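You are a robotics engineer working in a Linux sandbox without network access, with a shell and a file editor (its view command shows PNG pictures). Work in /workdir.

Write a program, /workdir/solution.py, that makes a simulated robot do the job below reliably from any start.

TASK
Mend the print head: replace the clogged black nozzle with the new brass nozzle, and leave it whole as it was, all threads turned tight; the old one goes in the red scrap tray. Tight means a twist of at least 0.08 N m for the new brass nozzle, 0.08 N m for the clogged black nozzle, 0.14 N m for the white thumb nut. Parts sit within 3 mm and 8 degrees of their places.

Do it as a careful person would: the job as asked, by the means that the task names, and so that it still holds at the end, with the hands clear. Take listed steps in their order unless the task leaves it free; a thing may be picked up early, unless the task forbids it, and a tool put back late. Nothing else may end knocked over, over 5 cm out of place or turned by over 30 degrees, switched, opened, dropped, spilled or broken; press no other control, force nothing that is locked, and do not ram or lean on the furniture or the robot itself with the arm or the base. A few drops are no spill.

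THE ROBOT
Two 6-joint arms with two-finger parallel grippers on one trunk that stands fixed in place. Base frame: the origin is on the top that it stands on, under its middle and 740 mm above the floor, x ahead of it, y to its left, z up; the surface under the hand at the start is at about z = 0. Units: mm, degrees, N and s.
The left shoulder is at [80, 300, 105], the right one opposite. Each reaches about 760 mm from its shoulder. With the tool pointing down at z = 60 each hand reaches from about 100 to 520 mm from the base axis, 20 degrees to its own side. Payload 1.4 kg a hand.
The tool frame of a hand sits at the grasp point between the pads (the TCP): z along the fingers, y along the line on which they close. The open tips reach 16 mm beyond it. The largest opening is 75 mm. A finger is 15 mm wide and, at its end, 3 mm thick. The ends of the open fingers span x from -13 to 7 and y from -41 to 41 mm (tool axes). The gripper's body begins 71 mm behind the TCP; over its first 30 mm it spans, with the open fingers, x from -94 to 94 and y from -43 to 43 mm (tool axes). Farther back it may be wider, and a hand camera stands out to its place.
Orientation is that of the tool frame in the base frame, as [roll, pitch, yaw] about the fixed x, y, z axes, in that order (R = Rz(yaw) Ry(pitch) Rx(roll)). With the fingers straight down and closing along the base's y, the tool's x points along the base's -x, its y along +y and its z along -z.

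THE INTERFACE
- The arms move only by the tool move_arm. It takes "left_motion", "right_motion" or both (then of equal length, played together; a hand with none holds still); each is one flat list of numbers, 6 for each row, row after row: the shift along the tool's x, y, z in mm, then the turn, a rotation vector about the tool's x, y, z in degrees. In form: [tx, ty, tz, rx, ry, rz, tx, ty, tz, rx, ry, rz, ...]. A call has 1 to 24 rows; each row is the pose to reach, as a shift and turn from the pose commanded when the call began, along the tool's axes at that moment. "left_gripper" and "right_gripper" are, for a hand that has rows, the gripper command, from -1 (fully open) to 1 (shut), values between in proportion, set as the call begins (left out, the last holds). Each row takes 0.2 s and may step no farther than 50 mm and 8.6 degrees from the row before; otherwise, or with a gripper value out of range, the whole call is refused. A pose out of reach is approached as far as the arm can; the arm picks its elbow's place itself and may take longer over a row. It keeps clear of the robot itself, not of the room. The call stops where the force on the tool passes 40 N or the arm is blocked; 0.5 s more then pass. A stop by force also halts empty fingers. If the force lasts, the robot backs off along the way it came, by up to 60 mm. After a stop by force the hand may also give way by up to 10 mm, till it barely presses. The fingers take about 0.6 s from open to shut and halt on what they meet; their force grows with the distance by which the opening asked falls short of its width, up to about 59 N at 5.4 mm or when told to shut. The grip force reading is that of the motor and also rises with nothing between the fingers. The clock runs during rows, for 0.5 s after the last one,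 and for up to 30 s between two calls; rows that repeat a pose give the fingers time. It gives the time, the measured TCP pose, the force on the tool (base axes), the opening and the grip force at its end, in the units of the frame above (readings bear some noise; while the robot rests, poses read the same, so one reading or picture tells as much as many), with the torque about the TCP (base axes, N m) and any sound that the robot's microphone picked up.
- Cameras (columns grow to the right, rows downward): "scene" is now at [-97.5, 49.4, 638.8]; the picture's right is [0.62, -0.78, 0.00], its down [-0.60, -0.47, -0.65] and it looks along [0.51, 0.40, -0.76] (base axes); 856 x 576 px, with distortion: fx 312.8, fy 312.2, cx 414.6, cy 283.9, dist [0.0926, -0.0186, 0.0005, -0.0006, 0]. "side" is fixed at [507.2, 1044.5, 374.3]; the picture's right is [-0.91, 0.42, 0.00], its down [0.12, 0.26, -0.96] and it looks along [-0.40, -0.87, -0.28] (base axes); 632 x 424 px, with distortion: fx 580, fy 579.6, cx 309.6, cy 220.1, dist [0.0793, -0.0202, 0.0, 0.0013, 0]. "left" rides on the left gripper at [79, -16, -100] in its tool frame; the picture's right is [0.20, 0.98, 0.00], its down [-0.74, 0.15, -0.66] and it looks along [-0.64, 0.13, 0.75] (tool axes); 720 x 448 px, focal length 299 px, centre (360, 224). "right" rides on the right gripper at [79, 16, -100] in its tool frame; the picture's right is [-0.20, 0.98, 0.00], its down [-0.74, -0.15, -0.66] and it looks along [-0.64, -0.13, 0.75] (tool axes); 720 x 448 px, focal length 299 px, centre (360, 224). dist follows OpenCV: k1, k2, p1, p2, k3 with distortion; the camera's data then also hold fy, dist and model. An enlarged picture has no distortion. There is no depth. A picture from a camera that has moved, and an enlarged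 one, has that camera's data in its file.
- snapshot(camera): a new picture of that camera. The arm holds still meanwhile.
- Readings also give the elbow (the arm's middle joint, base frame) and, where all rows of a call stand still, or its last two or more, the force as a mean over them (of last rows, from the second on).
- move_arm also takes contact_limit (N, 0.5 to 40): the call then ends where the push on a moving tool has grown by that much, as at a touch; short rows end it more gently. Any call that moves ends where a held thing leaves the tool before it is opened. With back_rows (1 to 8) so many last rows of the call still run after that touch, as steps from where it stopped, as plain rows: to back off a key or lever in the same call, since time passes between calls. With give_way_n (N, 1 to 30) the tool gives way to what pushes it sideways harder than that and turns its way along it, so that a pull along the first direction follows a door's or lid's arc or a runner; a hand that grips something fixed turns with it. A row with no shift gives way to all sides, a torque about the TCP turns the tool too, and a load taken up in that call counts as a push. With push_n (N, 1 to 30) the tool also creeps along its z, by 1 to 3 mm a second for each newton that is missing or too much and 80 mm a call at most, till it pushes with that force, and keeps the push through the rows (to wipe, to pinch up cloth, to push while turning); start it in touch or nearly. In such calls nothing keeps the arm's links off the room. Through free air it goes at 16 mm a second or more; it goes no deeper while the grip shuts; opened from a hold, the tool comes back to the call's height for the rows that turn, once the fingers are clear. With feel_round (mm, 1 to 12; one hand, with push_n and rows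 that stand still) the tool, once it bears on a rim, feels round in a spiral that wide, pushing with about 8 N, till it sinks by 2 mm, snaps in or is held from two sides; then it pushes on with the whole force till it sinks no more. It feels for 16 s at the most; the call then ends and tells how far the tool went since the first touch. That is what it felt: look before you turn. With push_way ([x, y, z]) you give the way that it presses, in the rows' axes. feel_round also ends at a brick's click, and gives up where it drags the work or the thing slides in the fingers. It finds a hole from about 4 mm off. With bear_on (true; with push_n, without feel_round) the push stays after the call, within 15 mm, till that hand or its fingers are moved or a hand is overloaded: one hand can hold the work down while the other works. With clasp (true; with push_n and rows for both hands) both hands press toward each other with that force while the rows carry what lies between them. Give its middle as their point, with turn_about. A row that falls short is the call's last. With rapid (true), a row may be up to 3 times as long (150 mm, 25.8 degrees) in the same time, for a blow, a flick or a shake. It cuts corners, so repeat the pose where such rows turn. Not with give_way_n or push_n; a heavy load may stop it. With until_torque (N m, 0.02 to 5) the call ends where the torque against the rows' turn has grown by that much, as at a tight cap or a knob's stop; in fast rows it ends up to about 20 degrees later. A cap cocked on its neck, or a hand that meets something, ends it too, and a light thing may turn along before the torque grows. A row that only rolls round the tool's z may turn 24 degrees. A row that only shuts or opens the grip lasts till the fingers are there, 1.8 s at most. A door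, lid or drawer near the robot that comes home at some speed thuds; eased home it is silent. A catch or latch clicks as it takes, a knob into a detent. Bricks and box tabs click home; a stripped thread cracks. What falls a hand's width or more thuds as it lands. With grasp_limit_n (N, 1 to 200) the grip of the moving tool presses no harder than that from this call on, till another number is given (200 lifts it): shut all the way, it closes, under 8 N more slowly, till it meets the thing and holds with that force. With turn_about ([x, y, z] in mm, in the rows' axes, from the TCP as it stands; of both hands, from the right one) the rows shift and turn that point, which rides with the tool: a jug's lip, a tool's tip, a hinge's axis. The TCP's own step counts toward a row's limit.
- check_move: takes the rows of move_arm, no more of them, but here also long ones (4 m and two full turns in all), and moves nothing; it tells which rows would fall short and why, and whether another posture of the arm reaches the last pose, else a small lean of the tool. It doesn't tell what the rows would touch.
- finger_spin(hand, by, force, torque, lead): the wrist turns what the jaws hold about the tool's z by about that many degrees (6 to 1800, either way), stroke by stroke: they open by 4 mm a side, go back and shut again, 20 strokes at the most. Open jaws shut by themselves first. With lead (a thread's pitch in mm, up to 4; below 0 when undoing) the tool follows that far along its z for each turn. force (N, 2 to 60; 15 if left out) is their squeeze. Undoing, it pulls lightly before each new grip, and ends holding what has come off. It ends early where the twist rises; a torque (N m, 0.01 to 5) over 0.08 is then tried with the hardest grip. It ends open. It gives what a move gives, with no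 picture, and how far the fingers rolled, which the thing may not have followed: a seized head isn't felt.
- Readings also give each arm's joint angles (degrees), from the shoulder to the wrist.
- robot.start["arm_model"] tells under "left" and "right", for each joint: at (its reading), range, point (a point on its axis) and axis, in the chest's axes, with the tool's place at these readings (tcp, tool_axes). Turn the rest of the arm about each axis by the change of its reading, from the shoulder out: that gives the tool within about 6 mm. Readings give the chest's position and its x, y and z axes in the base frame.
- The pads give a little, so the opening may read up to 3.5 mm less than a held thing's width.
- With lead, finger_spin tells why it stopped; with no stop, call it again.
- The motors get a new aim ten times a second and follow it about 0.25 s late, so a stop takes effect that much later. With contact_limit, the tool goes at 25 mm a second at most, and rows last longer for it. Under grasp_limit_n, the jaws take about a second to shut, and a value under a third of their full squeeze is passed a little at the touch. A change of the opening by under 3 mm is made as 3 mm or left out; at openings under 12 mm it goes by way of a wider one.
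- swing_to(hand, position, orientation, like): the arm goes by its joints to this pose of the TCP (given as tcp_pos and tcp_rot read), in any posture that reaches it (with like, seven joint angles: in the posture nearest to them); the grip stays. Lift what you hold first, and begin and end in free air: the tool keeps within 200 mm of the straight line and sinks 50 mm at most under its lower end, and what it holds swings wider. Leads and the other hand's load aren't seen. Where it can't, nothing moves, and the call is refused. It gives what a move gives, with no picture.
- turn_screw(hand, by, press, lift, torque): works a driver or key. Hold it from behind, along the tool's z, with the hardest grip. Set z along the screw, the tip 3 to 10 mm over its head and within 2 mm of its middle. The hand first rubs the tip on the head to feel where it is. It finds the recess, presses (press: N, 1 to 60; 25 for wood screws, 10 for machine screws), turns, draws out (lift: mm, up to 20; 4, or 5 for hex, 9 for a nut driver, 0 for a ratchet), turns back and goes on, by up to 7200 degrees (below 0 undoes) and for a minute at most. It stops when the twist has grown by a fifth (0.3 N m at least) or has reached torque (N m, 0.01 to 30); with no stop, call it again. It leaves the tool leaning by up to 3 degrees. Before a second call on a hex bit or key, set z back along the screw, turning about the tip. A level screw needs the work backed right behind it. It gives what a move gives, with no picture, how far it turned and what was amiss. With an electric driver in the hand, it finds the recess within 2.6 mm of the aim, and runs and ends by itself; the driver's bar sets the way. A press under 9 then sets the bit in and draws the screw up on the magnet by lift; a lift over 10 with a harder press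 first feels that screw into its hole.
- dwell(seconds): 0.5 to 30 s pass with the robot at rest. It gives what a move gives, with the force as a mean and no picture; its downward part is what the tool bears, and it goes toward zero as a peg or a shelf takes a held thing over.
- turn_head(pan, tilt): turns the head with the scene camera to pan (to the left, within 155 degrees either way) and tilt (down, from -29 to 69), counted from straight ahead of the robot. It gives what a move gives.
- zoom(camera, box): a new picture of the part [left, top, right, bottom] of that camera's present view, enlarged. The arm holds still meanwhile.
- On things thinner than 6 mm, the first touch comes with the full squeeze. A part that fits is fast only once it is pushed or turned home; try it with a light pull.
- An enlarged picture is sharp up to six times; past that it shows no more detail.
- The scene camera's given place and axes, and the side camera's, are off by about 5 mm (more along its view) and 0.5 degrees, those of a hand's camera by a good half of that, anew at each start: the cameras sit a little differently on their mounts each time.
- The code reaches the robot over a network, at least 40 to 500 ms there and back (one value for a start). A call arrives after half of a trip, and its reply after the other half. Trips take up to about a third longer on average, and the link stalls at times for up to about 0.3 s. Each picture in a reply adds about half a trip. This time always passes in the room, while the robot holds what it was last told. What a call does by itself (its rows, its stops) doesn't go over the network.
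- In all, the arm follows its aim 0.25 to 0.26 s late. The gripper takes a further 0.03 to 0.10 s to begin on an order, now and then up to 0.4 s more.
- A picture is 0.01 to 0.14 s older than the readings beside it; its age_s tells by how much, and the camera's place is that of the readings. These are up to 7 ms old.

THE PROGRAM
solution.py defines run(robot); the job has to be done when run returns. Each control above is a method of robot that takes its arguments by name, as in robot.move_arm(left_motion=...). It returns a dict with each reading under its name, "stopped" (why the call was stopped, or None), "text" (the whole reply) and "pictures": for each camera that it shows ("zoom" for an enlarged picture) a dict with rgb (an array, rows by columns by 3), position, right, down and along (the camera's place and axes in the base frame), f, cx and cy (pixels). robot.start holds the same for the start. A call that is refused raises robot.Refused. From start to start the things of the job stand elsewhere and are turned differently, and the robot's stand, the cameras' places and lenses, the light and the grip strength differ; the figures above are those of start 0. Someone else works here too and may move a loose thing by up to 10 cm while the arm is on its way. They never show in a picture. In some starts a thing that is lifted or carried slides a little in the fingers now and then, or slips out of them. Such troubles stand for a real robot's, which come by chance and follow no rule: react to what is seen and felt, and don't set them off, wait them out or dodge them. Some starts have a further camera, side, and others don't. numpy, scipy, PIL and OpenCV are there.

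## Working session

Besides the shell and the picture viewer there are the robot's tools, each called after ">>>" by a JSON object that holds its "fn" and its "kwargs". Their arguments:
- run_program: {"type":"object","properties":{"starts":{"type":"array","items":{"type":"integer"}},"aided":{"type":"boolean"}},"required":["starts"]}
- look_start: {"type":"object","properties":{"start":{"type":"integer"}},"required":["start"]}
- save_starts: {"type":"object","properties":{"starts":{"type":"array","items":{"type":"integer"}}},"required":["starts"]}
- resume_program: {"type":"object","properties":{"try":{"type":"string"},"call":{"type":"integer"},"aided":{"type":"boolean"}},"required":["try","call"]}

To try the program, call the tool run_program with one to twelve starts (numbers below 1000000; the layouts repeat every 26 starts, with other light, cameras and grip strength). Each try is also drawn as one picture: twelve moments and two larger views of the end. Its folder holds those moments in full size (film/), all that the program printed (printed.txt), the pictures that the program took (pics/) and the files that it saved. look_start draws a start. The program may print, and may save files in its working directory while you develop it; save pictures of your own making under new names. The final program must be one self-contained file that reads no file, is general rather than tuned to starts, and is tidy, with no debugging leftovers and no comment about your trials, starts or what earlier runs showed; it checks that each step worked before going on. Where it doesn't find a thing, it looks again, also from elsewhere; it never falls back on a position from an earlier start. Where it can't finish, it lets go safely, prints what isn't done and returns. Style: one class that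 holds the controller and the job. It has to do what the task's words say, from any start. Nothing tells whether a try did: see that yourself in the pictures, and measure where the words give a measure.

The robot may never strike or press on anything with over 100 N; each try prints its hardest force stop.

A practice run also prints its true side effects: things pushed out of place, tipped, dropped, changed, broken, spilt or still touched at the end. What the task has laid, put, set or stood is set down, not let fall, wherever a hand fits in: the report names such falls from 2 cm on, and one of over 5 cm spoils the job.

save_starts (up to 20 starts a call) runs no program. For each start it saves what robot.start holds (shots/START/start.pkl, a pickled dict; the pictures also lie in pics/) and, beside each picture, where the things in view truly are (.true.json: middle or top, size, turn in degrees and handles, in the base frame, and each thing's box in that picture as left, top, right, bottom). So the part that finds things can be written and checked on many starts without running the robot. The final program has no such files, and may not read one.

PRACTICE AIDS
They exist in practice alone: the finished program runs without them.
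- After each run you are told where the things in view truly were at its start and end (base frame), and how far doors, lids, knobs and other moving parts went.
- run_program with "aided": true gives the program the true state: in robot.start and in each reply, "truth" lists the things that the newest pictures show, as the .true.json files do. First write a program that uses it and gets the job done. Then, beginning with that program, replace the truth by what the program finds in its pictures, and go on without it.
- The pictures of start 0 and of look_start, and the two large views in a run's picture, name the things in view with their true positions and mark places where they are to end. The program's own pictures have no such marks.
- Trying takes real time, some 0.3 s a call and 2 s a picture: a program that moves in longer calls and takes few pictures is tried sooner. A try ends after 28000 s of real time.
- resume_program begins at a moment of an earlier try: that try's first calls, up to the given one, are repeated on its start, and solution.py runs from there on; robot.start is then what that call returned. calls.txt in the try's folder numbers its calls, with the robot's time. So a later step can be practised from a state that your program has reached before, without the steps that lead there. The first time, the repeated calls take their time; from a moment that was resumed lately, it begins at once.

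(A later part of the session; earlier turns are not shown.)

```bash
cd /workdir; cat > dev/lg <<'E'
#!/bin/bash
# last run's log (or run glob $1)
d=$(ls -dt /workdir/runs/${1:-*}* | head -1); echo $d; sed 's/  */ /g; s/\[ /[/g; s/\. / /g; s/\.\]/]/g; s/move_arm //; s/-0 /0 /g' $d/log.txt
E
chmod +x dev/lg; dev/lg
```

```text
/workdir/runs/010_start1
#22 22s/11 [2 2.9 0.5 0.2 0.1 87.6] -> p [41.1 1.1 115.5] z [0 0.2] j6 -73 F [3.5 -0.8 1.2] Tz 0.03 w 36.0 0.0
#23 23s/11 [0.3 -1.4 0.5 0.1 0.2 1.2] -> p [41.4 0 114.8] z [0.2 -0.1] j6 -75 F [2.3 0.3 -0.9] Tz 0.08 w 36.0 0.1
#24 24s/11 [-0.4 -0.5 -0.2 -0.2 0.1 -1.3] -> p [41.5 0.1 114.8] z [0.2 -0.1] j6 -75 F [2.4 1 1.2] Tz -0.05 w 36.0 0.2
#25 25s/13 [0 0 0 0 0 0] {'grasp_limit_n': 30, 'gripper': 1.0} -> p [41.4 0.5 114.8] z [0 0] j6 -75 F [2.7 1.1 1 ] Tz -0.12 w 20.8 29.3
#26 26s/14 [0 0 0 0 0 -1.5] -> p [41.6 0.4 114.8] z [0 0.1] j6 -74 F [2.2 3.1 0.7] Tz -0.08 w 20.8 29.5
 TRUTH white thumb nut ([269.0, 299.0, 105.0], -134.0, 0, [98.0, 111.0])
#27 27s/15 [0 0 0 0 0 -1.5] -> p [41.4 0.4 114.7] z [-0.2 0.2] j6 -73 F [-2.8 2.8 0.4] Tz -0.1 w 20.8 29.1
 TRUTH white thumb nut ([269.0, 299.0, 105.0], -133.0, 0, [98.0, 111.0])
#28 28s/15 [0 0 0 0 0 -1.5] -> p [41.4 0.1 114.7] z [-0.2 0 ] j6 -71 F [-3.9 1.4 0 ] Tz -0.11 w 20.8 29.6
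 TRUTH white thumb nut ([269.0, 299.0, 105.0], -131.0, 0, [98.0, 111.0])
#29 28s/16 [0 0 0 0 0 -1.5] -> p [41.2 -0.3 114.7] z [-0.2 -0.1] j6 -70 F [-3.6 1.7 -0.3] Tz -0.08 w 20.8 29.0
 TRUTH white thumb nut ([269.0, 299.0, 105.0], -130.0, 0, [98.0, 111.0])
#30 29s/17 [0 0 0 0 0 -1.5] -> p [41.1 -0.2 114.7] z [-0.2 0 ] j6 -68 F [-3.8 0.3 -0.6] Tz -0.1 w 20.8 29.4
 TRUTH white thumb nut ([269.0, 299.0, 105.0], -129.0, 0, [98.0, 111.0])
#31 30s/18 [0 0 0 0 0 -1.5] -> p [41.1 -0.4 114.7] z [-0.1 0.1] j6 -67 F [-2.7 -0.4 -0.2] Tz -0.08 w 20.8 29.1
 TRUTH white thumb nut ([269.0, 299.0, 105.0], -127.0, 0, [98.0, 111.0])
#32 31s/19 [0 0 0 0 0 -1.5] -> p [41.4 -0.3 114.8] z [-0.1 -0.1] j6 -65 F [-4.1 3 0.4] Tz -0.12 w 20.8 29.1
 TRUTH white thumb nut ([269.0, 299.0, 105.0], -125.0, 0, [98.0, 111.0])
#33 32s/20 [0 0 0 0 0 -1.5] -> p [41.5 -0.1 114.9] z [-0.1 -0.2] j6 -64 F [-3.8 2.6 0.1] Tz -0.11 w 20.8 29.6
 TRUTH white thumb nut ([269.0, 299.0, 105.0], -124.0, 0, [98.0, 111.0])
#34 32s/20 [0 0 0 0 0 -1.5] -> p [40.9 -0.4 114.8] z [-0.1 0.2] j6 -63 F [0.8 -2.1 1.2] Tz -0.08 w 20.8 29.0
 TRUTH white thumb nut ([269.0, 299.0, 105.0], -123.0, 0, [98.0, 111.0])
#35 33s/21 [0 0 0 0 0 -1.5] -> p [41.2 -0.3 114.7] z [0 0] j6 -61 F [-2.5 -1.2 0.7] Tz -0.12 w 20.8 29.3
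 TRUTH white thumb nut ([269.0, 299.0, 105.0], -121.0, 0, [98.0, 111.0])
#36 38s/27 [-1.4 3.3 -0.7 0 0.2 -160 ] -> p [42.1 -0.2 114.8] z [-0.2 0.3] j6 75 F [2.6 0.6 -0.3] Tz -0.06 w 20.8 29.5
#37 39s/28 [0 0 0 0 0 0] {'gripper': 0.2} -> p [42.6 -0.5 114.7] z [0 0] j6 77 F [3.6 0.4 0.6] Tz -0.07 w 30.0 0.0
 pic 0 see_head score 0.64 n 699 surprise [-0.7 -1 -0.3 -0.2 0.1 0.4]
 pic 1 see_part score 0.54 n 1283 surprise [0.1 0 0.5 -0.1 0 0 ]
NUT [42.11 -0.05 106.99]
 TRUTH white thumb nut ([269.0, 299.0, 105.0], 39.0, 0, [99.0, 112.0])
#39 45s/31 [-0.5 3.9 -1 -0.5 -0.1 173.3] -> p [44.4 -0.1 115.9] z [0.3 0.4] j6 -71 F [4.3 0 1.5] Tz 0.06 w 30.0 0.0
#40 46s/32 [1.4 1.8 0.4 0 0.5 2.6] -> p [42.4 1.1 116.1] z [0.1 0 ] j6 -74 F [2.7 -1.7 1.5] Tz 0.08 w 30.0 0.0
#41 47s/32 [1 -0.7 0.6 -0.1 0 -1 ] -> p [42 -1.2 115.3] z [0 -0.2] j6 -74 F [4.5 -0.8 1.9] Tz -0.04 w 30.0 0.0
#42 48s/34 [0 0 0 0 0 0] {'grasp_limit_n': 30, 'gripper': 1.0} -> p [41.3 0 114.8] z [-0.1 0 ] j6 -74 F [0.5 0.5 0.3] Tz -0.04 w 20.8 29.0
#43 53s/40 [-0.7 3.4 -0.9 0.2 0.3 -177.1] -> p [42.1 -0.6 115.3] z [0.1 0.4] j6 77 F [4.9 -0.3 0.3] Tz -0.09 w 20.8 29.1
#44 54s/41 [0 0 0 0 0 0] {'gripper': 0.2} -> p [41.9 -1.2 116.4] z [0 0.2] j6 79 F [-0.5 -1.2 -1.9] Tz -0.06 w 30.0 0.0
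 pic 2 see_head score 0.64 n 698 surprise [-1 -0.7 0.1 -0.1 0.1 0.3]
 pic 3 see_part score 0.53 n 1169 surprise [0.1 0 0.5 -0.1 0 0 ]
NUT [42.05 0.01 107.46]
 TRUTH white thumb nut ([269.0, 299.0, 105.0], -146.0, 0, [99.0, 112.0])
#46 60s/44 [0.4 3.8 -0.2 -0.5 -0.2 175.6] -> p [43 0.3 116 ] z [-0.2 0.2] j6 -70 F [3.9 -0.9 2 ] Tz 0.08 w 30.0 0.0
#47 61s/45 [0.9 0.5 0.1 0.3 0 2.5] -> p [40.6 -0.2 116.2] z [0 -0.1] j6 -75 F [1.7 -1.8 1.6] Tz 0.1 w 30.0 0.0
#48 62s/46 [-1.1 -1 0.3 -0.1 -0.1 -1.3] -> p [41.9 0.2 115.6] z [0 -0.3] j6 -74 F [4.8 -0.4 1.5] Tz -0.07 w 30.0 0.1
#49 63s/47 [0 0 0 0 0 0] {'grasp_limit_n': 30, 'gripper': 1.0} -> p [42.1 0.5 115.6] z [-0.1 -0.2] j6 -74 F [1.5 0 -0.7] Tz -0.03 w 20.8 29.3
#50 68s/53 [0.4 4 -0.5 0.4 0.1 -177.3] -> p [42.1 -0.6 116.3] z [0.2 0.1] j6 78 F [5.3 -2 -0.1] Tz -0.09 w 20.8 29.8
#51 69s/54 [0 0 0 0 0 0] {'gripper': 0.2} -> p [42.3 -0.7 117.3] z [0.1 0.1] j6 79 F [2.7 0.6 -0.8] Tz -0.06 w 30.0 0.1
 pic 4 see_head score 0.63 n 700 surprise [-0.2 -0.3 -0.1 -0.1 0 0.1]
 pic 5 see_part score 0.52 n 1170 surprise [0.1 0 0.5 0 0 0 ]
NUT [42.09 0.01 107.93]
 TRUTH white thumb nut ([269.0, 299.0, 106.0], 30.0, 0, [99.0, 112.0])
#53 75s/57 [0.1 4.2 0.2 -0.3 -0.3 175.9] -> p [43.1 -0.9 115.7] z [-0.1 0.1] j6 -71 F [4.2 -0.5 1.8] Tz 0.06 w 30.0 0.0
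#54 76s/58 [0.1 1.3 -0.7 0.1 0 2.5] -> p [41.6 0.4 116 ] z [-0.2 0 ] j6 -74 F [3.6 -0.9 0.2] Tz 0.08 w 30.0 0.0
#55 77s/58 [-0.1 -0.7 -0.4 0.1 -0.1 -1.2] -> p [41.6 -0.8 116.2] z [0.1 -0.4] j6 -74 F [-4.4 -0.4 -3.5] Tz -0.01 w 30.0 0.1
#56 78s/59 [0 0 0 0 0 0] {'grasp_limit_n': 30, 'gripper': 1.0} -> p [41.3 0 116.6] z [0 -0.1] j6 -74 F [1.7 0.2 0.6] Tz -0.03 w 20.8 29.3
#57 83s/65 [-0.6 3.8 0.1 0.2 0.1 -177.1] -> p [42.7 -0.2 116.8] z [0.1 0.2] j6 78 F [3.8 -1.2 -0.1] Tz -0.08 w 20.8 29.2
#58 84s/66 [0 0 0 0 0 0] {'gripper': 0.2} -> p [42.9 -0.4 117.7] z [0 0.3] j6 79 F [2.3 -0.5 -1.4] Tz -0.06 w 30.0 0.1
 pic 6 see_head score 0.64 n 704 surprise [-0.4 -0.7 0 -0.1 0.1 0.1]
 pic 7 see_part score 0.53 n 1169 surprise [0.1 0 0.6 -0.1 0 0 ]
NUT [42.07 -0.01 108.49]
 TRUTH white thumb nut ([269.0, 299.0, 106.0], -154.0, 0, [100.0, 113.0])
#60 90s/69 [-0.5 3.9 0 -0.5 0 175.6] -> p [42.6 -0.7 116.3] z [0.1 -0.3] j6 -71 F [4.3 -1.5 1.3] Tz 0.04 w 30.0 0.2
#61 91s/70 [-0.1 0.8 -0.7 -0.3 -0.1 2.5] -> p [41.1 0.2 117.6] z [-0.2 0.1] j6 -74 F [3.9 -1.6 1.7] Tz 0.09 w 30.0 0.1
#62 92s/71 [-0.6 -0.9 0.6 0.2 -0.1 -1.2] -> p [41.5 -0.3 116.9] z [0.1 -0.3] j6 -74 F [-4.1 1.5 -2.9] Tz -0.07 w 30.0 0.0
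#63 93s/72 [0 0 0 0 0 0] {'grasp_limit_n': 30, 'gripper': 1.0} -> p [40.8 0 116.9] z [0 -0.1] j6 -74 F [3.8 -1.8 2 ] Tz -0.08 w 20.8 29.3
#64 98s/77 [-0.9 3.4 -0.2 0.2 0.1 -177 ] -> p [43.3 0.6 117.6] z [0.2 0.2] j6 78 F [4.1 -0.3 0 ] Tz -0.05 w 20.8 29.3
#65 99s/78 [0 0 0 0 0 0] {'gripper': 0.2} -> p [43.5 0.6 118.1] z [0.1 0.1] j6 79 F [2 0.7 1.4] Tz -0.12 w 30.0 0.0
 pic 8 see_head score 0.64 n 706 surprise [0.2 0.3 0 0 0 -0.1]
 pic 9 see_part score 0.53 n 1171 surprise [0.1 0 0.4 0 0 0 ]
NUT [42.07 -0.01 108.86]
 TRUTH white thumb nut ([269.0, 299.0, 107.0], 21.0, 0, [100.0, 113.0])
#67 105s/82 [-0.9 4.2 0.3 -0.3 -0.4 175.8] -> p [43.7 -0.3 116.9] z [-0.1 0.2] j6 -70 F [3.3 -0.1 1.9] Tz 0.05 w 30.0 0.1
#68 106s/82 [0.9 1.3 -0.4 0.1 0.1 2.6] -> p [42.3 0.1 117 ] z [0.1 -0.1] j6 -74 F [3.1 -0.8 2.6] Tz 0.1 w 30.0 0.1
#69 107s/83 [0.3 0 -0.3 -0.1 0 -1.2] -> p [41.5 0 117.2] z [0.1 -0.2] j6 -74 F [-4.2 0.6 -3.4] Tz -0.01 w 30.0 0.0
#70 108s/84 [0 0 0 0 0 0] {'grasp_limit_n': 30, 'gripper': 1.0} -> p [41.4 0.3 117.5] z [-0.1 0 ] j6 -74 F [2.4 -0.6 2.2] Tz -0.03 w 20.8 28.8
#71 113s/88 [-0.3 3.7 0 0.3 0.3 -177.1] -> p [41.9 -0.7 118 ] z [0.3 0.3] j6 77 F [3.7 -1.6 0.3] Tz -0.08 w 20.8 29.7
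#72 114s/89 [0 0 0 0 0 0] {'gripper': 0.2} -> p [41.5 -1.6 117.8] z [0.2 -0.3] j6 79 F [0.3 0.1 -2.7] Tz -0.07 w 29.6 0.0
 pic 10 see_head score 0.63 n 688 surprise [-0.2 -0.2 0 0 0 0 ]
 pic 11 see_part score 0.50 n 1170 surprise [0.1 0 0.5 0 0 0 ]
NUT [42.07 0 109.4 ]
 TRUTH white thumb nut ([269.0, 299.0, 107.0], -163.0, 0, [101.0, 114.0])
#74 120s/92 [1.4 4.2 -0.7 0 -0.9 176.1] -> p [43.2 -0.1 117.8] z [-0.4 0.5] j6 -71 F [4.3 -0.8 1.9] Tz 0.08 w 29.6 0.0
#75 121s/93 [0.8 0.9 -0.1 0.6 0.1 2.3] -> p [41 -0.5 118.8] z [0.1 -0.2] j6 -75 F [-1.1 -1 -1.1] Tz 0.07 w 29.6 0.1
#76 122s/93 [-1.1 -0.6 0.9 -0.2 -0.1 -1.2] -> p [42.2 -1.2 117.9] z [0.1 -0.3] j6 -74 F [3.7 -0.6 2.3] Tz -0.09 w 29.6 0.0
#77 123s/94 [0 0 0 0 0 0] {'grasp_limit_n': 30, 'gripper': 1.0} -> p [41.3 -0.4 118 ] z [-0.3 0.1] j6 -74 F [5.2 -0.6 2.5] Tz -0.02 w 20.8 29.2
#78 128s/99 [-0.9 4.1 0 0.2 0.6 -177.2] -> p [42.8 0.3 118 ] z [0.1 0 ] j6 78 F [3.1 0.1 0.3] Tz -0.08 w 20.8 28.6
#79 130s/100 [0 0 0 0 0 0] {'gripper': 0.2} -> p [43.1 1.1 118.3] z [0 -0.1] j6 80 F [2.3 0.3 0.5] Tz -0.09 w 30.0 0.2
 pic 12 see_head score 0.64 n 710 surprise [0.2 0.2 0 0 0 -0.1]
 pic 13 see_part score 0.51 n 1170 surprise [0.1 0 0.5 0 0 0 ]
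NUT [42.08 0 109.9 ]
 TRUTH white thumb nut ([269.0, 299.0, 108.0], 14.0, 0, [101.0, 114.0])
 pic 14 side
CHECKPOINT nut2 call 81
```

```bash
cd /workdir && ls -la . src dev && wc -l src/*.py dev/*.py
```

```text
.:
total 44
drwxr-xr-x  9 agent agent 4096 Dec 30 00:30 .
drwxr-xr-x 22 root  root  4096 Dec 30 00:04 ..
drwxr-xr-x  3 agent agent 4096 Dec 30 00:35 dev
drwxr-xr-x  2 agent agent 4096 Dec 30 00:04 pics
drwxr-xr-x 11 agent agent 4096 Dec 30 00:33 runs
drwxr-xr-x 28 agent agent 4096 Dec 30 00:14 shots
-rw-r--r--  1 agent agent  959 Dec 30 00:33 solution.py
drwxr-xr-x  2 agent agent 4096 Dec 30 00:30 src
drwxr-xr-x  3 agent agent 4096 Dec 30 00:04 start0
drwxr-xr-x  2 agent agent 4096 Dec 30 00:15 v

dev:
total 108
drwxr-xr-x 3 agent agent 4096 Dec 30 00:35 .
drwxr-xr-x 9 agent agent 4096 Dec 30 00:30 ..
-rw-r--r-- 1 agent agent 5042 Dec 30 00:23 D.pkl
-rw-r--r-- 1 agent agent 5042 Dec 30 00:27 D2.pkl
drwxr-xr-x 2 agent agent 4096 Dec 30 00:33 __pycache__
-rw-r--r-- 1 agent agent 2148 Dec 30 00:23 dimfit.py
-rw-r--r-- 1 agent agent 4114 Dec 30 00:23 fits.pkl
-rw-r--r-- 1 agent agent 3373 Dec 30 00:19 h.py
-rw-r--r-- 1 agent agent 1686 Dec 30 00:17 kin.py
-rwxr-xr-x 1 agent agent  189 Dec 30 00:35 lg
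-rw-r--r-- 1 agent agent 3420 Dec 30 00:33 lib.py
-rw-r--r-- 1 agent agent 1346 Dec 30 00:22 model.py
-rw-r--r-- 1 agent agent 1051 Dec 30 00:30 mont.py
-rw-r--r-- 1 agent agent  688 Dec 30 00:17 t1.py
-rw-r--r-- 1 agent agent  660 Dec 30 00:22 t2.py
-rw-r--r-- 1 agent agent  663 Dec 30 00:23 t3.py
-rw-r--r-- 1 agent agent 1140 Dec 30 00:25 t4.py
-rw-r--r-- 1 agent agent 2309 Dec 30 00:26 t5.py
-rw-r--r-- 1 agent agent  528 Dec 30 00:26 t6.py
-rw-r--r-- 1 agent agent 1710 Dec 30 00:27 t7.py
-rw-r--r-- 1 agent agent 2382 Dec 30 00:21 tri.py
-rw-r--r-- 1 agent agent 8872 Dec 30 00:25 vis.py

src:
total 48
drwxr-xr-x 2 agent agent 4096 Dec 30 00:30 .
drwxr-xr-x 9 agent agent 4096 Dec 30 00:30 ..
-rw-r--r-- 1 agent agent 1765 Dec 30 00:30 a_geometry.py
-rw-r--r-- 1 agent agent 4230 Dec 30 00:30 b_solids.py
-rw-r--r-- 1 agent agent 8886 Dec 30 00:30 c_vision.py
-rw-r--r-- 1 agent agent 1762 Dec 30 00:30 d_arm.py
-rw-r--r-- 1 agent agent 8779 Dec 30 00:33 e_core.py
   75 src/a_geometry.py
   79 src/b_solids.py
  162 src/c_vision.py
   43 src/d_arm.py
  177 src/e_core.py
   34 dev/dimfit.py
   55 dev/h.py
   39 dev/kin.py
   47 dev/lib.py
   16 dev/model.py
   17 dev/mont.py
   15 dev/t1.py
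   11 dev/t2.py
   10 dev/t3.py
   15 dev/t4.py
   34 dev/t5.py
   11 dev/t6.py
   21 dev/t7.py
   42 dev/tri.py
  153 dev/vis.py
 1056 total
```

```bash
cd /workdir && cat src/a_geometry.py src/b_solids.py
```

```text
from types import SimpleNamespace as Bag

import cv2
import numpy as np
from scipy.spatial import ConvexHull
from scipy.spatial.transform import Rotation

DEG = np.pi / 180
UP = np.array([0.0, 0.0, 1.0])


# ---------------------------------------------------------------- poses (4 x 4, mm)

def unit(v):
    return v / np.maximum(np.linalg.norm(v, axis=-1, keepdims=True), 1e-12)


def turn(vector):
    return Rotation.from_rotvec(vector).as_matrix()


def pose(position=(0, 0, 0), axes=np.eye(3)):
    T = np.eye(4)
    T[:3, :3], T[:3, 3] = axes, position
    return T


def upright(position, yaw=0.0):
    return pose(position, turn(UP * yaw))


def inverse(T):
    return pose(-T[:3, :3].T @ T[:3, 3], T[:3, :3].T)


def carry(T, points):
    return np.asarray(points, float) @ T[:3, :3].T + T[:3, 3]


def nudge(T, step):
    """T shifted by step[:3] and turned by step[3:] in its own axes."""
    return T @ pose(step[:3], turn(step[3:]))


def offset(A, B):
    """The step that nudges A to B."""
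    D = inverse(A) @ B
    return np.r_[D[:3, 3], Rotation.from_matrix(D[:3, :3]).as_rotvec()]


def shifted(T, shift):
    return pose(T[:3, 3] + shift, T[:3, :3])


def heading(v):
    return np.arctan2(v[1], v[0])


def level(angle):
    return np.array([np.cos(angle), np.sin(angle), 0.0])


def angle_between(a, b):
    return np.arccos(np.clip(unit(a) @ unit(b), -1, 1))


def pointing_down(position, yaw):
    """Tool pose with the fingers straight down and the camera towards yaw."""
    return pose(position, np.c_[level(yaw), level(yaw - np.pi / 2), -UP])


def spread(mm, degrees):
    """Covariance of a pose from its deviations along and about its own axes."""
    return np.diag(np.r_[np.ones(3) * mm, np.ones(3) * degrees * DEG] ** 2 + 1e-10)


# ---------------------------------------------------------------- shapes of the things

GREY, BLACK, WHITE, STEEL = (120, 118, 115), (40, 39, 38), (185, 182, 178), (112, 112, 116)
ORANGE, BLUE, RED, GREEN = (200, 88, 35), (30, 75, 150), (140, 25, 25), (25, 110, 50)
BRASS, ALLOY = (165, 120, 30), (165, 165, 165)


def solid(points, colour, weight=1.0):
    """A convex body; weight tells how much its edges count in a picture."""
    hull = ConvexHull(np.asarray(points, float))
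    normals = hull.equations[:, :3]
    edges = [[*hull.points[np.delete(corners, k)], normals[i], normals[j]]
             for i, (corners, near) in enumerate(zip(hull.simplices, hull.neighbors))
             for k, j in enumerate(near) if j > i and normals[i] @ normals[j] < 0.99999]
    centre = hull.points.mean(0)
    return Bag(points=hull.points, planes=np.unique(hull.equations.round(6) + 0.0, axis=0),
               edges=np.array(edges), tone=np.log(np.array(colour) + 10.0), weight=weight,
               centre=centre, radius=np.linalg.norm(hull.points - centre, axis=1).max())


def box(x, y, z, colour, weight=1.0, chamfer=0.0):
    cuts = chamfer * (1 - np.eye(3))
    return solid([(x[i] + c[0] * (1 - 2 * i), y[j] + c[1] * (1 - 2 * j), z[k] + c[2] * (1 - 2 * k))
                  for i in (0, 1) for j in (0, 1) for k in (0, 1) for c in cuts], colour, weight)


def lathe(profile, colour, at=(0, 0), weight=1.0, sides=36):
    a = np.arange(sides) * 2 * np.pi / sides
    return solid(np.vstack([np.c_[at[0] + r * np.cos(a), at[1] + r * np.sin(a), np.full(sides, z)]
                            for r, z in profile]), colour, weight)


def rod(radius, z, colour, at=(0, 0), weight=1.0, sides=36):
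    return lathe([(radius, z[0]), (radius, z[1])], colour, at, weight, sides)


def fingers(opening):
    """The two fingers in the tool's frame."""
    pad = [(x, y + thick, z) for thick in (0, 2)
           for x, y, z in ((4.8, -0.3, 13), (-6, -0.3, 13), (4.8, 1.5, -36), (-47.5, 1.5, -36))]
    tip = [(x, y, z) for x, z in ((5.15, 14.3), (6.4, 13), (-5.8, 14.3)) for y in (0.2, 2.55)]
    knee = [(x, y, -12.4) for x in (6.4, -28.2) for y in (0.8, 7)]
    root = [(x, y, -36) for x in (6.4, -46.8) for y in (1.4, 16.6)]
    foot = [(x, y, -70) for x in (6.4, -95) for y in (-2, 26)]
    return [solid([(x, side * (opening / 2 + y), z) for x, y, z in points], BLACK, weight)
            for side in (-1, 1)
            for points, weight in ((pad, 1), (tip + knee, 1), (knee + root, 1), (root + foot, 0))]


# The print head's frame lies on the table under the nozzle, with x towards the stud.
STUD = np.array([42.0, 0.0, 0.0])
HEAD = [box((-54.3, 82), (-40.9, 40.9), (0, 9.8), STEEL, 0.7),
        box((-27.2, 54.8), (-22.8, 22.8), (7.4, 42.4), BLACK, chamfer=2.4),
        box((-35.3, -27.5), (-21.8, 21.8), (9.8, 30.4), STEEL),
        box((55.1, 62.7), (-21.8, 21.8), (9.8, 30.4), STEEL),
        box((31.4, 52.4), (-16.5, 16.5), (42.4, 82), BLACK),
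        rod(11, (42.4, 64), RED, weight=0),
        *[rod(3.2, (9.8, 11), STEEL, (x, y), 2, 16) for x in (-48, 76) for y in (-34, 34)]]

# Each part's frame lies at the middle of the place where it is gripped.
NUT = [rod(11, (-4.3, 4.5), WHITE), rod(3.15, (3, 4.55), (110, 108, 105), sides=20)]
DUCT = [rod(19, (4, 8), ORANGE, (-42, 0)), rod(8.5, (7, 8.05), (30, 40, 70), (-42, 0)),
        box((-25.1, -11.6), (-12.9, 12.9), (-4.2, 8), ORANGE),
        box((-10.9, 10.9), (-16.9, 16.9), (-8, 8), ORANGE),
        *[rod(2.4, (7, 8.05), (70, 35, 20), (0, y), sides=16) for y in (-12, 12)],
        *[solid(carry(upright((-42, 0, 0), a * DEG),
                      [(x, y, z) for x in (11.4, 14.9) for y in (-3.25, 3.25) for z in (7, 8.05)]), BLACK)
          for a in (120.5, 180, 239.5)]]
SOCK = [rod(14, (-19, 8), BLUE)]
NOZZLE = [rod(9, (-4.5, 4.5), BRASS), rod(3, (-16.5, -4.5), BRASS, sides=20),
          lathe([(4, 4.5), (4, 13), (0.6, 16.5)], BRASS, sides=20)]


def moved(body, T):
    planes = body.planes @ inverse(T)
    edges = np.concatenate([carry(T, body.edges[:, :2]), body.edges[:, 2:] @ T[:3, :3].T], 1)
    return Bag(**{**vars(body), "points": carry(T, body.points), "centre": carry(T, body.centre),
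                  "planes": planes, "edges": edges})
```

```bash
cd /workdir && cat src/c_vision.py src/d_arm.py
```

```text
# ---------------------------------------------------------------- fitting shapes to pictures

def camera_pose(picture):
    axes = np.c_[picture["right"], picture["down"], picture["along"]]
    return pose(picture["position"], Rotation.from_matrix(axes).as_matrix())


def pixels(picture, points):
    """Where points in the camera's frame show."""
    x = points[..., :2] / np.maximum(points[..., 2:], 1.0)
    if "dist" in picture:
        r = np.minimum((x * x).sum(-1, keepdims=True), 4.0)
        x = x * (1 + picture["dist"][0] * r + picture["dist"][1] * r * r)
    return x * [picture["f"], picture.get("fy", picture["f"])] + [picture["cx"], picture["cy"]]


def first_hits(things, rays):
    """Depth, normal and tone where rays meet things, given as (solids, pose in the camera)."""
    depth, normal = np.full(len(rays), np.inf), np.zeros((len(rays), 3))
    tone = np.tile(np.log(np.array(GREY) + 10.0), (len(rays), 1))
    for solids, T in things:
        eye, ways = inverse(T)[:3, 3], rays @ T[:3, :3]
        for s in solids:
            centre = s.centre - eye
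            near = np.flatnonzero(centre @ centre - (ways @ centre) ** 2 < s.radius ** 2)
            if len(near):
                slope = ways[near] @ s.planes[:, :3].T + 1e-12
                t = -(s.planes[:, :3] @ eye + s.planes[:, 3]) / slope
                entries = np.where(slope < 0, t, -np.inf)
                entry = entries.max(1)
                hit = (entry > 0) & (entry < np.minimum(np.where(slope >= 0, t, np.inf).min(1), depth[near]))
                i = near[hit]
                depth[i], tone[i] = entry[hit], s.tone
                normal[i] = s.planes[entries[hit].argmax(1), :3] @ T[:3, :3].T
    return depth, normal, tone


def outline(picture, solids, T, others=(), count=1400):
    """Points on the visible edges of the solids, with the change of colour expected across each."""
    eye, solids_used = inverse(T)[:3, 3], [s for s in solids if s.weight > 0]
    a, b, n1, n2 = np.concatenate([s.edges for s in solids_used]).transpose(1, 0, 2)
    owner = np.concatenate([np.full(len(s.edges), k) for k, s in enumerate(solids) if s.weight > 0])
    front1, front2 = ((eye - a) * n1).sum(1) > 0, ((eye - a) * n2).sum(1) > 0
    shows = (front1 != front2) | (front1 & ((n1 * n2).sum(1) < 0.8))
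    run = np.r_[0, np.cumsum(np.linalg.norm(b - a, axis=1) * shows)]
    at = (np.arange(count) + 0.5) * run[-1] / count
    i = np.searchsorted(run, at) - 1
    points = a[i] + (b - a)[i] * ((at - run[i]) / np.diff(run)[i])[:, None]
    X = carry(T, points)
    uv, ray, distance = pixels(picture, X), unit(X), np.linalg.norm(X, axis=1)
    along = unit(b - a)[i] @ T[:3, :3].T
    across = unit(np.cross(along, ray))
    gap = across * np.maximum(1.5 / picture["f"], 0.25 / distance)[:, None]
    things = [(solids, T), *others]
    (d0, _, _), (d1, m1, t1), (d2, m2, t2) = (first_hits(things, unit(ray + k * gap)) for k in (0, 1, -1))
    step = t1 - t2
    seamless = (np.abs(step).sum(1) < 1e-6) & ((m1 * m2).sum(1) > 0.9) & (np.maximum(d1, d2) < distance + 1)
    keep = ((X[:, 2] > 20) & (uv > 4).all(1) & (uv < np.array(picture["rgb"].shape[1::-1]) - 5).all(1)
            & (d0 > distance - 0.3) & (np.minimum(d1, d2) > distance - 4) & ~seamless
            & (np.abs((along * ray).sum(1)) < 0.97))
    tangent, normal = unit(pixels(picture, X + 0.1 * along) - uv), pixels(picture, X + 0.1 * across) - uv
    normal = unit(normal - tangent * (normal * tangent).sum(1, keepdims=True))
    step = step - 0.5 * step.mean(1, keepdims=True)
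    contrast = np.linalg.norm(step, axis=1)
    signed = contrast > 0.25
    weight = np.array([s.weight for s in solids])[owner[i]] * np.where(signed, 1, 0.6)
    return Bag(points=points[keep], normal=normal[keep], signed=signed[keep], contrast=contrast[keep],
               way=np.where(signed[:, None], unit(step), 3 ** -0.5)[keep], weight=weight[keep],
               owner=owner[i][keep])


def tones(picture, blur):
    """Logarithmic colours, in which brightness counts half as much as hue."""
    if ("tones", blur) not in picture:
        tone = np.log(cv2.GaussianBlur(picture["rgb"].astype(np.float32), (0, 0), blur) + 10)
        picture["tones", blur] = tone - 0.5 * tone.mean(2, keepdims=True)
    return picture["tones", blur]


def sample(image, uv):
    return cv2.remap(image, (uv - 0.5).astype(np.float32), None, cv2.INTER_LINEAR,
                     borderMode=cv2.BORDER_REPLICATE)


def edge_motion(picture, edges, T):
    """The edge points' pixels, and how far each moves along its normal when T is nudged."""
    X = carry(T, edges.points)
    uv = pixels(picture, X)
    G = np.stack([((pixels(picture, X + 0.05 * T[:3, k]) - uv) * edges.normal).sum(1) / 0.05
                  for k in range(3)], 1)
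    return uv, np.c_[G, np.cross(edges.points, G)]


def nearest_edges(picture, edges, uv, reach):
    """How far along its normal each point finds a matching edge, and how clear that is."""
    blur, steps = 1.0 if reach < 8 else 2.0, np.arange(-reach - 2, reach + 3)
    line = uv[:, None] + steps[:, None] * edges.normal[:, None]
    aside = 1.5 * blur * edges.normal[:, None, ::-1] * [-1, 1]
    tone = sum(sample(tones(picture, blur), line + k * aside) for k in (-1, 0, 1)) / 3
    g = ((tone[:, 2:] - tone[:, :-2]) * edges.way[:, None]).sum(2) * 1.25 * np.hypot(blur, 1)
    g = np.where(edges.signed[:, None], np.maximum(g, 0), np.abs(g))
    middle, steps, full = g[:, 1:-1], steps[2:-2], np.where(edges.signed, 0.25 * edges.contrast, 0.05)
    peak = (middle >= g[:, :-2]) & (middle > g[:, 2:])
    k = (peak * middle / (middle + full[:, None]) * np.exp(-0.5 * (steps / (0.6 * reach)) ** 2)).argmax(1)
    i = np.arange(len(k))
    a, b, c = g[i, k], g[i, k + 1], g[i, k + 2]
    miss = steps[k] + np.clip(0.5 * (a - c) / np.minimum(a - 2 * b + c, -1e-9), -0.5, 0.5)
    return miss, peak[i, k] * b ** 2 / (b ** 2 + full ** 2)


def refine(picture, solids, T, guess, cov, others=(), reaches=(10, 6, 4, 3, 3)):
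    """Pulls the pose T onto the picture's edges; score is the share of the edges that are found."""
    prior = np.linalg.inv(cov)
    for n, reach in enumerate(reaches):
        if n % 2 == 0:
            edges = outline(picture, solids, T, others)
        if len(edges.points) < 30:
            return Bag(pose=T, info=np.zeros((6, 6)), score=0.0, edges=edges, found=np.zeros(len(edges.points)))
        uv, J = edge_motion(picture, edges, T)
        miss, clear = nearest_edges(picture, edges, uv, reach)
        step, scale = np.zeros(6), max(0.35 * reach, 0.8)
        for _ in range(5):
            w = edges.weight * clear / (1 + ((miss - J @ step) / scale) ** 2) ** 2
            w = w * min(1, 60 / len(miss)) / scale ** 2
            info = (J.T * w) @ J
            step = np.linalg.solve(info + prior, (J.T * w) @ miss - prior @ offset(guess, T))
        T = nudge(T, step)
    found = clear * np.exp(-0.5 * ((miss - J @ step) / 1.5) ** 2)
    return Bag(pose=T, info=info, score=found @ edges.weight / edges.weight.sum(), edges=edges, found=found)


def search(picture, solids, guess, cov, others=(), seed=0, tries=1500):
    """Coarse to fine random search among the poses that cov allows."""
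    random, mean, width, prior = np.random.default_rng(seed), np.zeros(6), cov, np.linalg.inv(cov)
    for _ in range(8):
        edges = outline(picture, solids, nudge(guess, mean), others, 400)
        if len(edges.points) < 10:
            break
        J = edge_motion(picture, edges, nudge(guess, mean))[1]
        doubt = np.sqrt(((J @ width) * J).sum(1).mean())
        if doubt < 2:
            break
        blur = float(np.clip(2 ** np.round(np.log2(doubt / 4)), 1, 8))
        steps = mean + random.standard_normal((tries, 6)) @ np.linalg.cholesky(width).T
        steps[0] = mean
        uv = pixels(picture, carry(guess, edges.points @ turn(steps[:, 3:]).transpose(0, 2, 1) + steps[:, None, :3]))
        tone, aside = tones(picture, blur), 1.2 * blur * edges.normal
        g = ((sample(tone, uv + aside) - sample(tone, uv - aside)) * edges.way).sum(2)
        g = np.where(edges.signed, g, 0.4 * np.abs(g)) / (np.abs(g) + np.where(edges.signed, 0.5 * edges.contrast, 0.15))
        score = g @ edges.weight / edges.weight.sum() - 0.002 * ((steps @ prior) * steps).sum(1)
        best = steps[np.argsort(-score)[:tries // 30]]
        share = np.linspace(2, 0.2, len(best)) / (1.1 * len(best))
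        mean = share @ best
        width = 1.3 * ((best - mean).T * share) @ (best - mean) + 0.05 * width
    return nudge(guess, mean)


def track(picture, solids, guess, cov, others=()):
    """The best fit of the solids near the guessed pose (in the camera's frame)."""
    starts = [guess] + [search(picture, solids, guess, cov, others, seed) for seed in (0, 1)]
    return max((refine(picture, solids, T, guess, cov, others) for T in starts), key=lambda fit: fit.score)

# ---------------------------------------------------------------- the arm's kinematics (radians)

JOINTS = [0, 1, 3, 4, 5, 6]


def arm_model(start, hand):
    model = start["arm_model"][hand]
    chest = pose(start["chest position"], np.array(start["chest axes"]).T)
    axes = Rotation.from_matrix(np.array(model["tool_axes"]).T).as_matrix()
    ways = unit(np.array(model["axis"])[JOINTS] @ chest[:3, :3].T)
    return Bag(zero=np.array(model["at"])[JOINTS] * DEG, limits=np.array(model["range"])[JOINTS].T * DEG,
               points=carry(chest, np.array(model["point"])[JOINTS]), ways=ways,
               tool=chest @ pose(model["tcp"], axes))


def links(arm, q):
    """How each link lies at the joint angles q, compared with the model's posture."""
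    T, frames = np.eye(4), []
    for R, point in zip(turn(arm.ways * (q - arm.zero)[:, None]), arm.points):
        T = T @ pose(point - R @ point, R)
        frames.append(T)
    return np.array(frames)


def forward(arm, q):
    return links(arm, q)[-1] @ arm.tool


def joints_for(arm, target, q):
    """The joint angles near q that put the tool at target, or None; limits are not applied."""
    for _ in range(40):
        frames = links(arm, q)
        T = frames[-1] @ arm.tool
        miss = np.r_[target[:3, 3] - T[:3, 3], 200 * T[:3, :3] @ offset(T, target)[3:]]
        if np.abs(miss).max() < 0.01:
            return q
        ways = np.einsum("kij,kj->ki", frames[:, :3, :3], arm.ways)
        points = np.einsum("kij,kj->ki", frames[:, :3, :3], arm.points) + frames[:, :3, 3]
        J = np.c_[np.cross(ways, T[:3, 3] - points), 200 * ways].T
        step = np.linalg.solve(J.T @ J + 4 * np.eye(6), J.T @ miss)
        q = q + step * min(1, 0.5 / np.abs(step).max())
    return None
```

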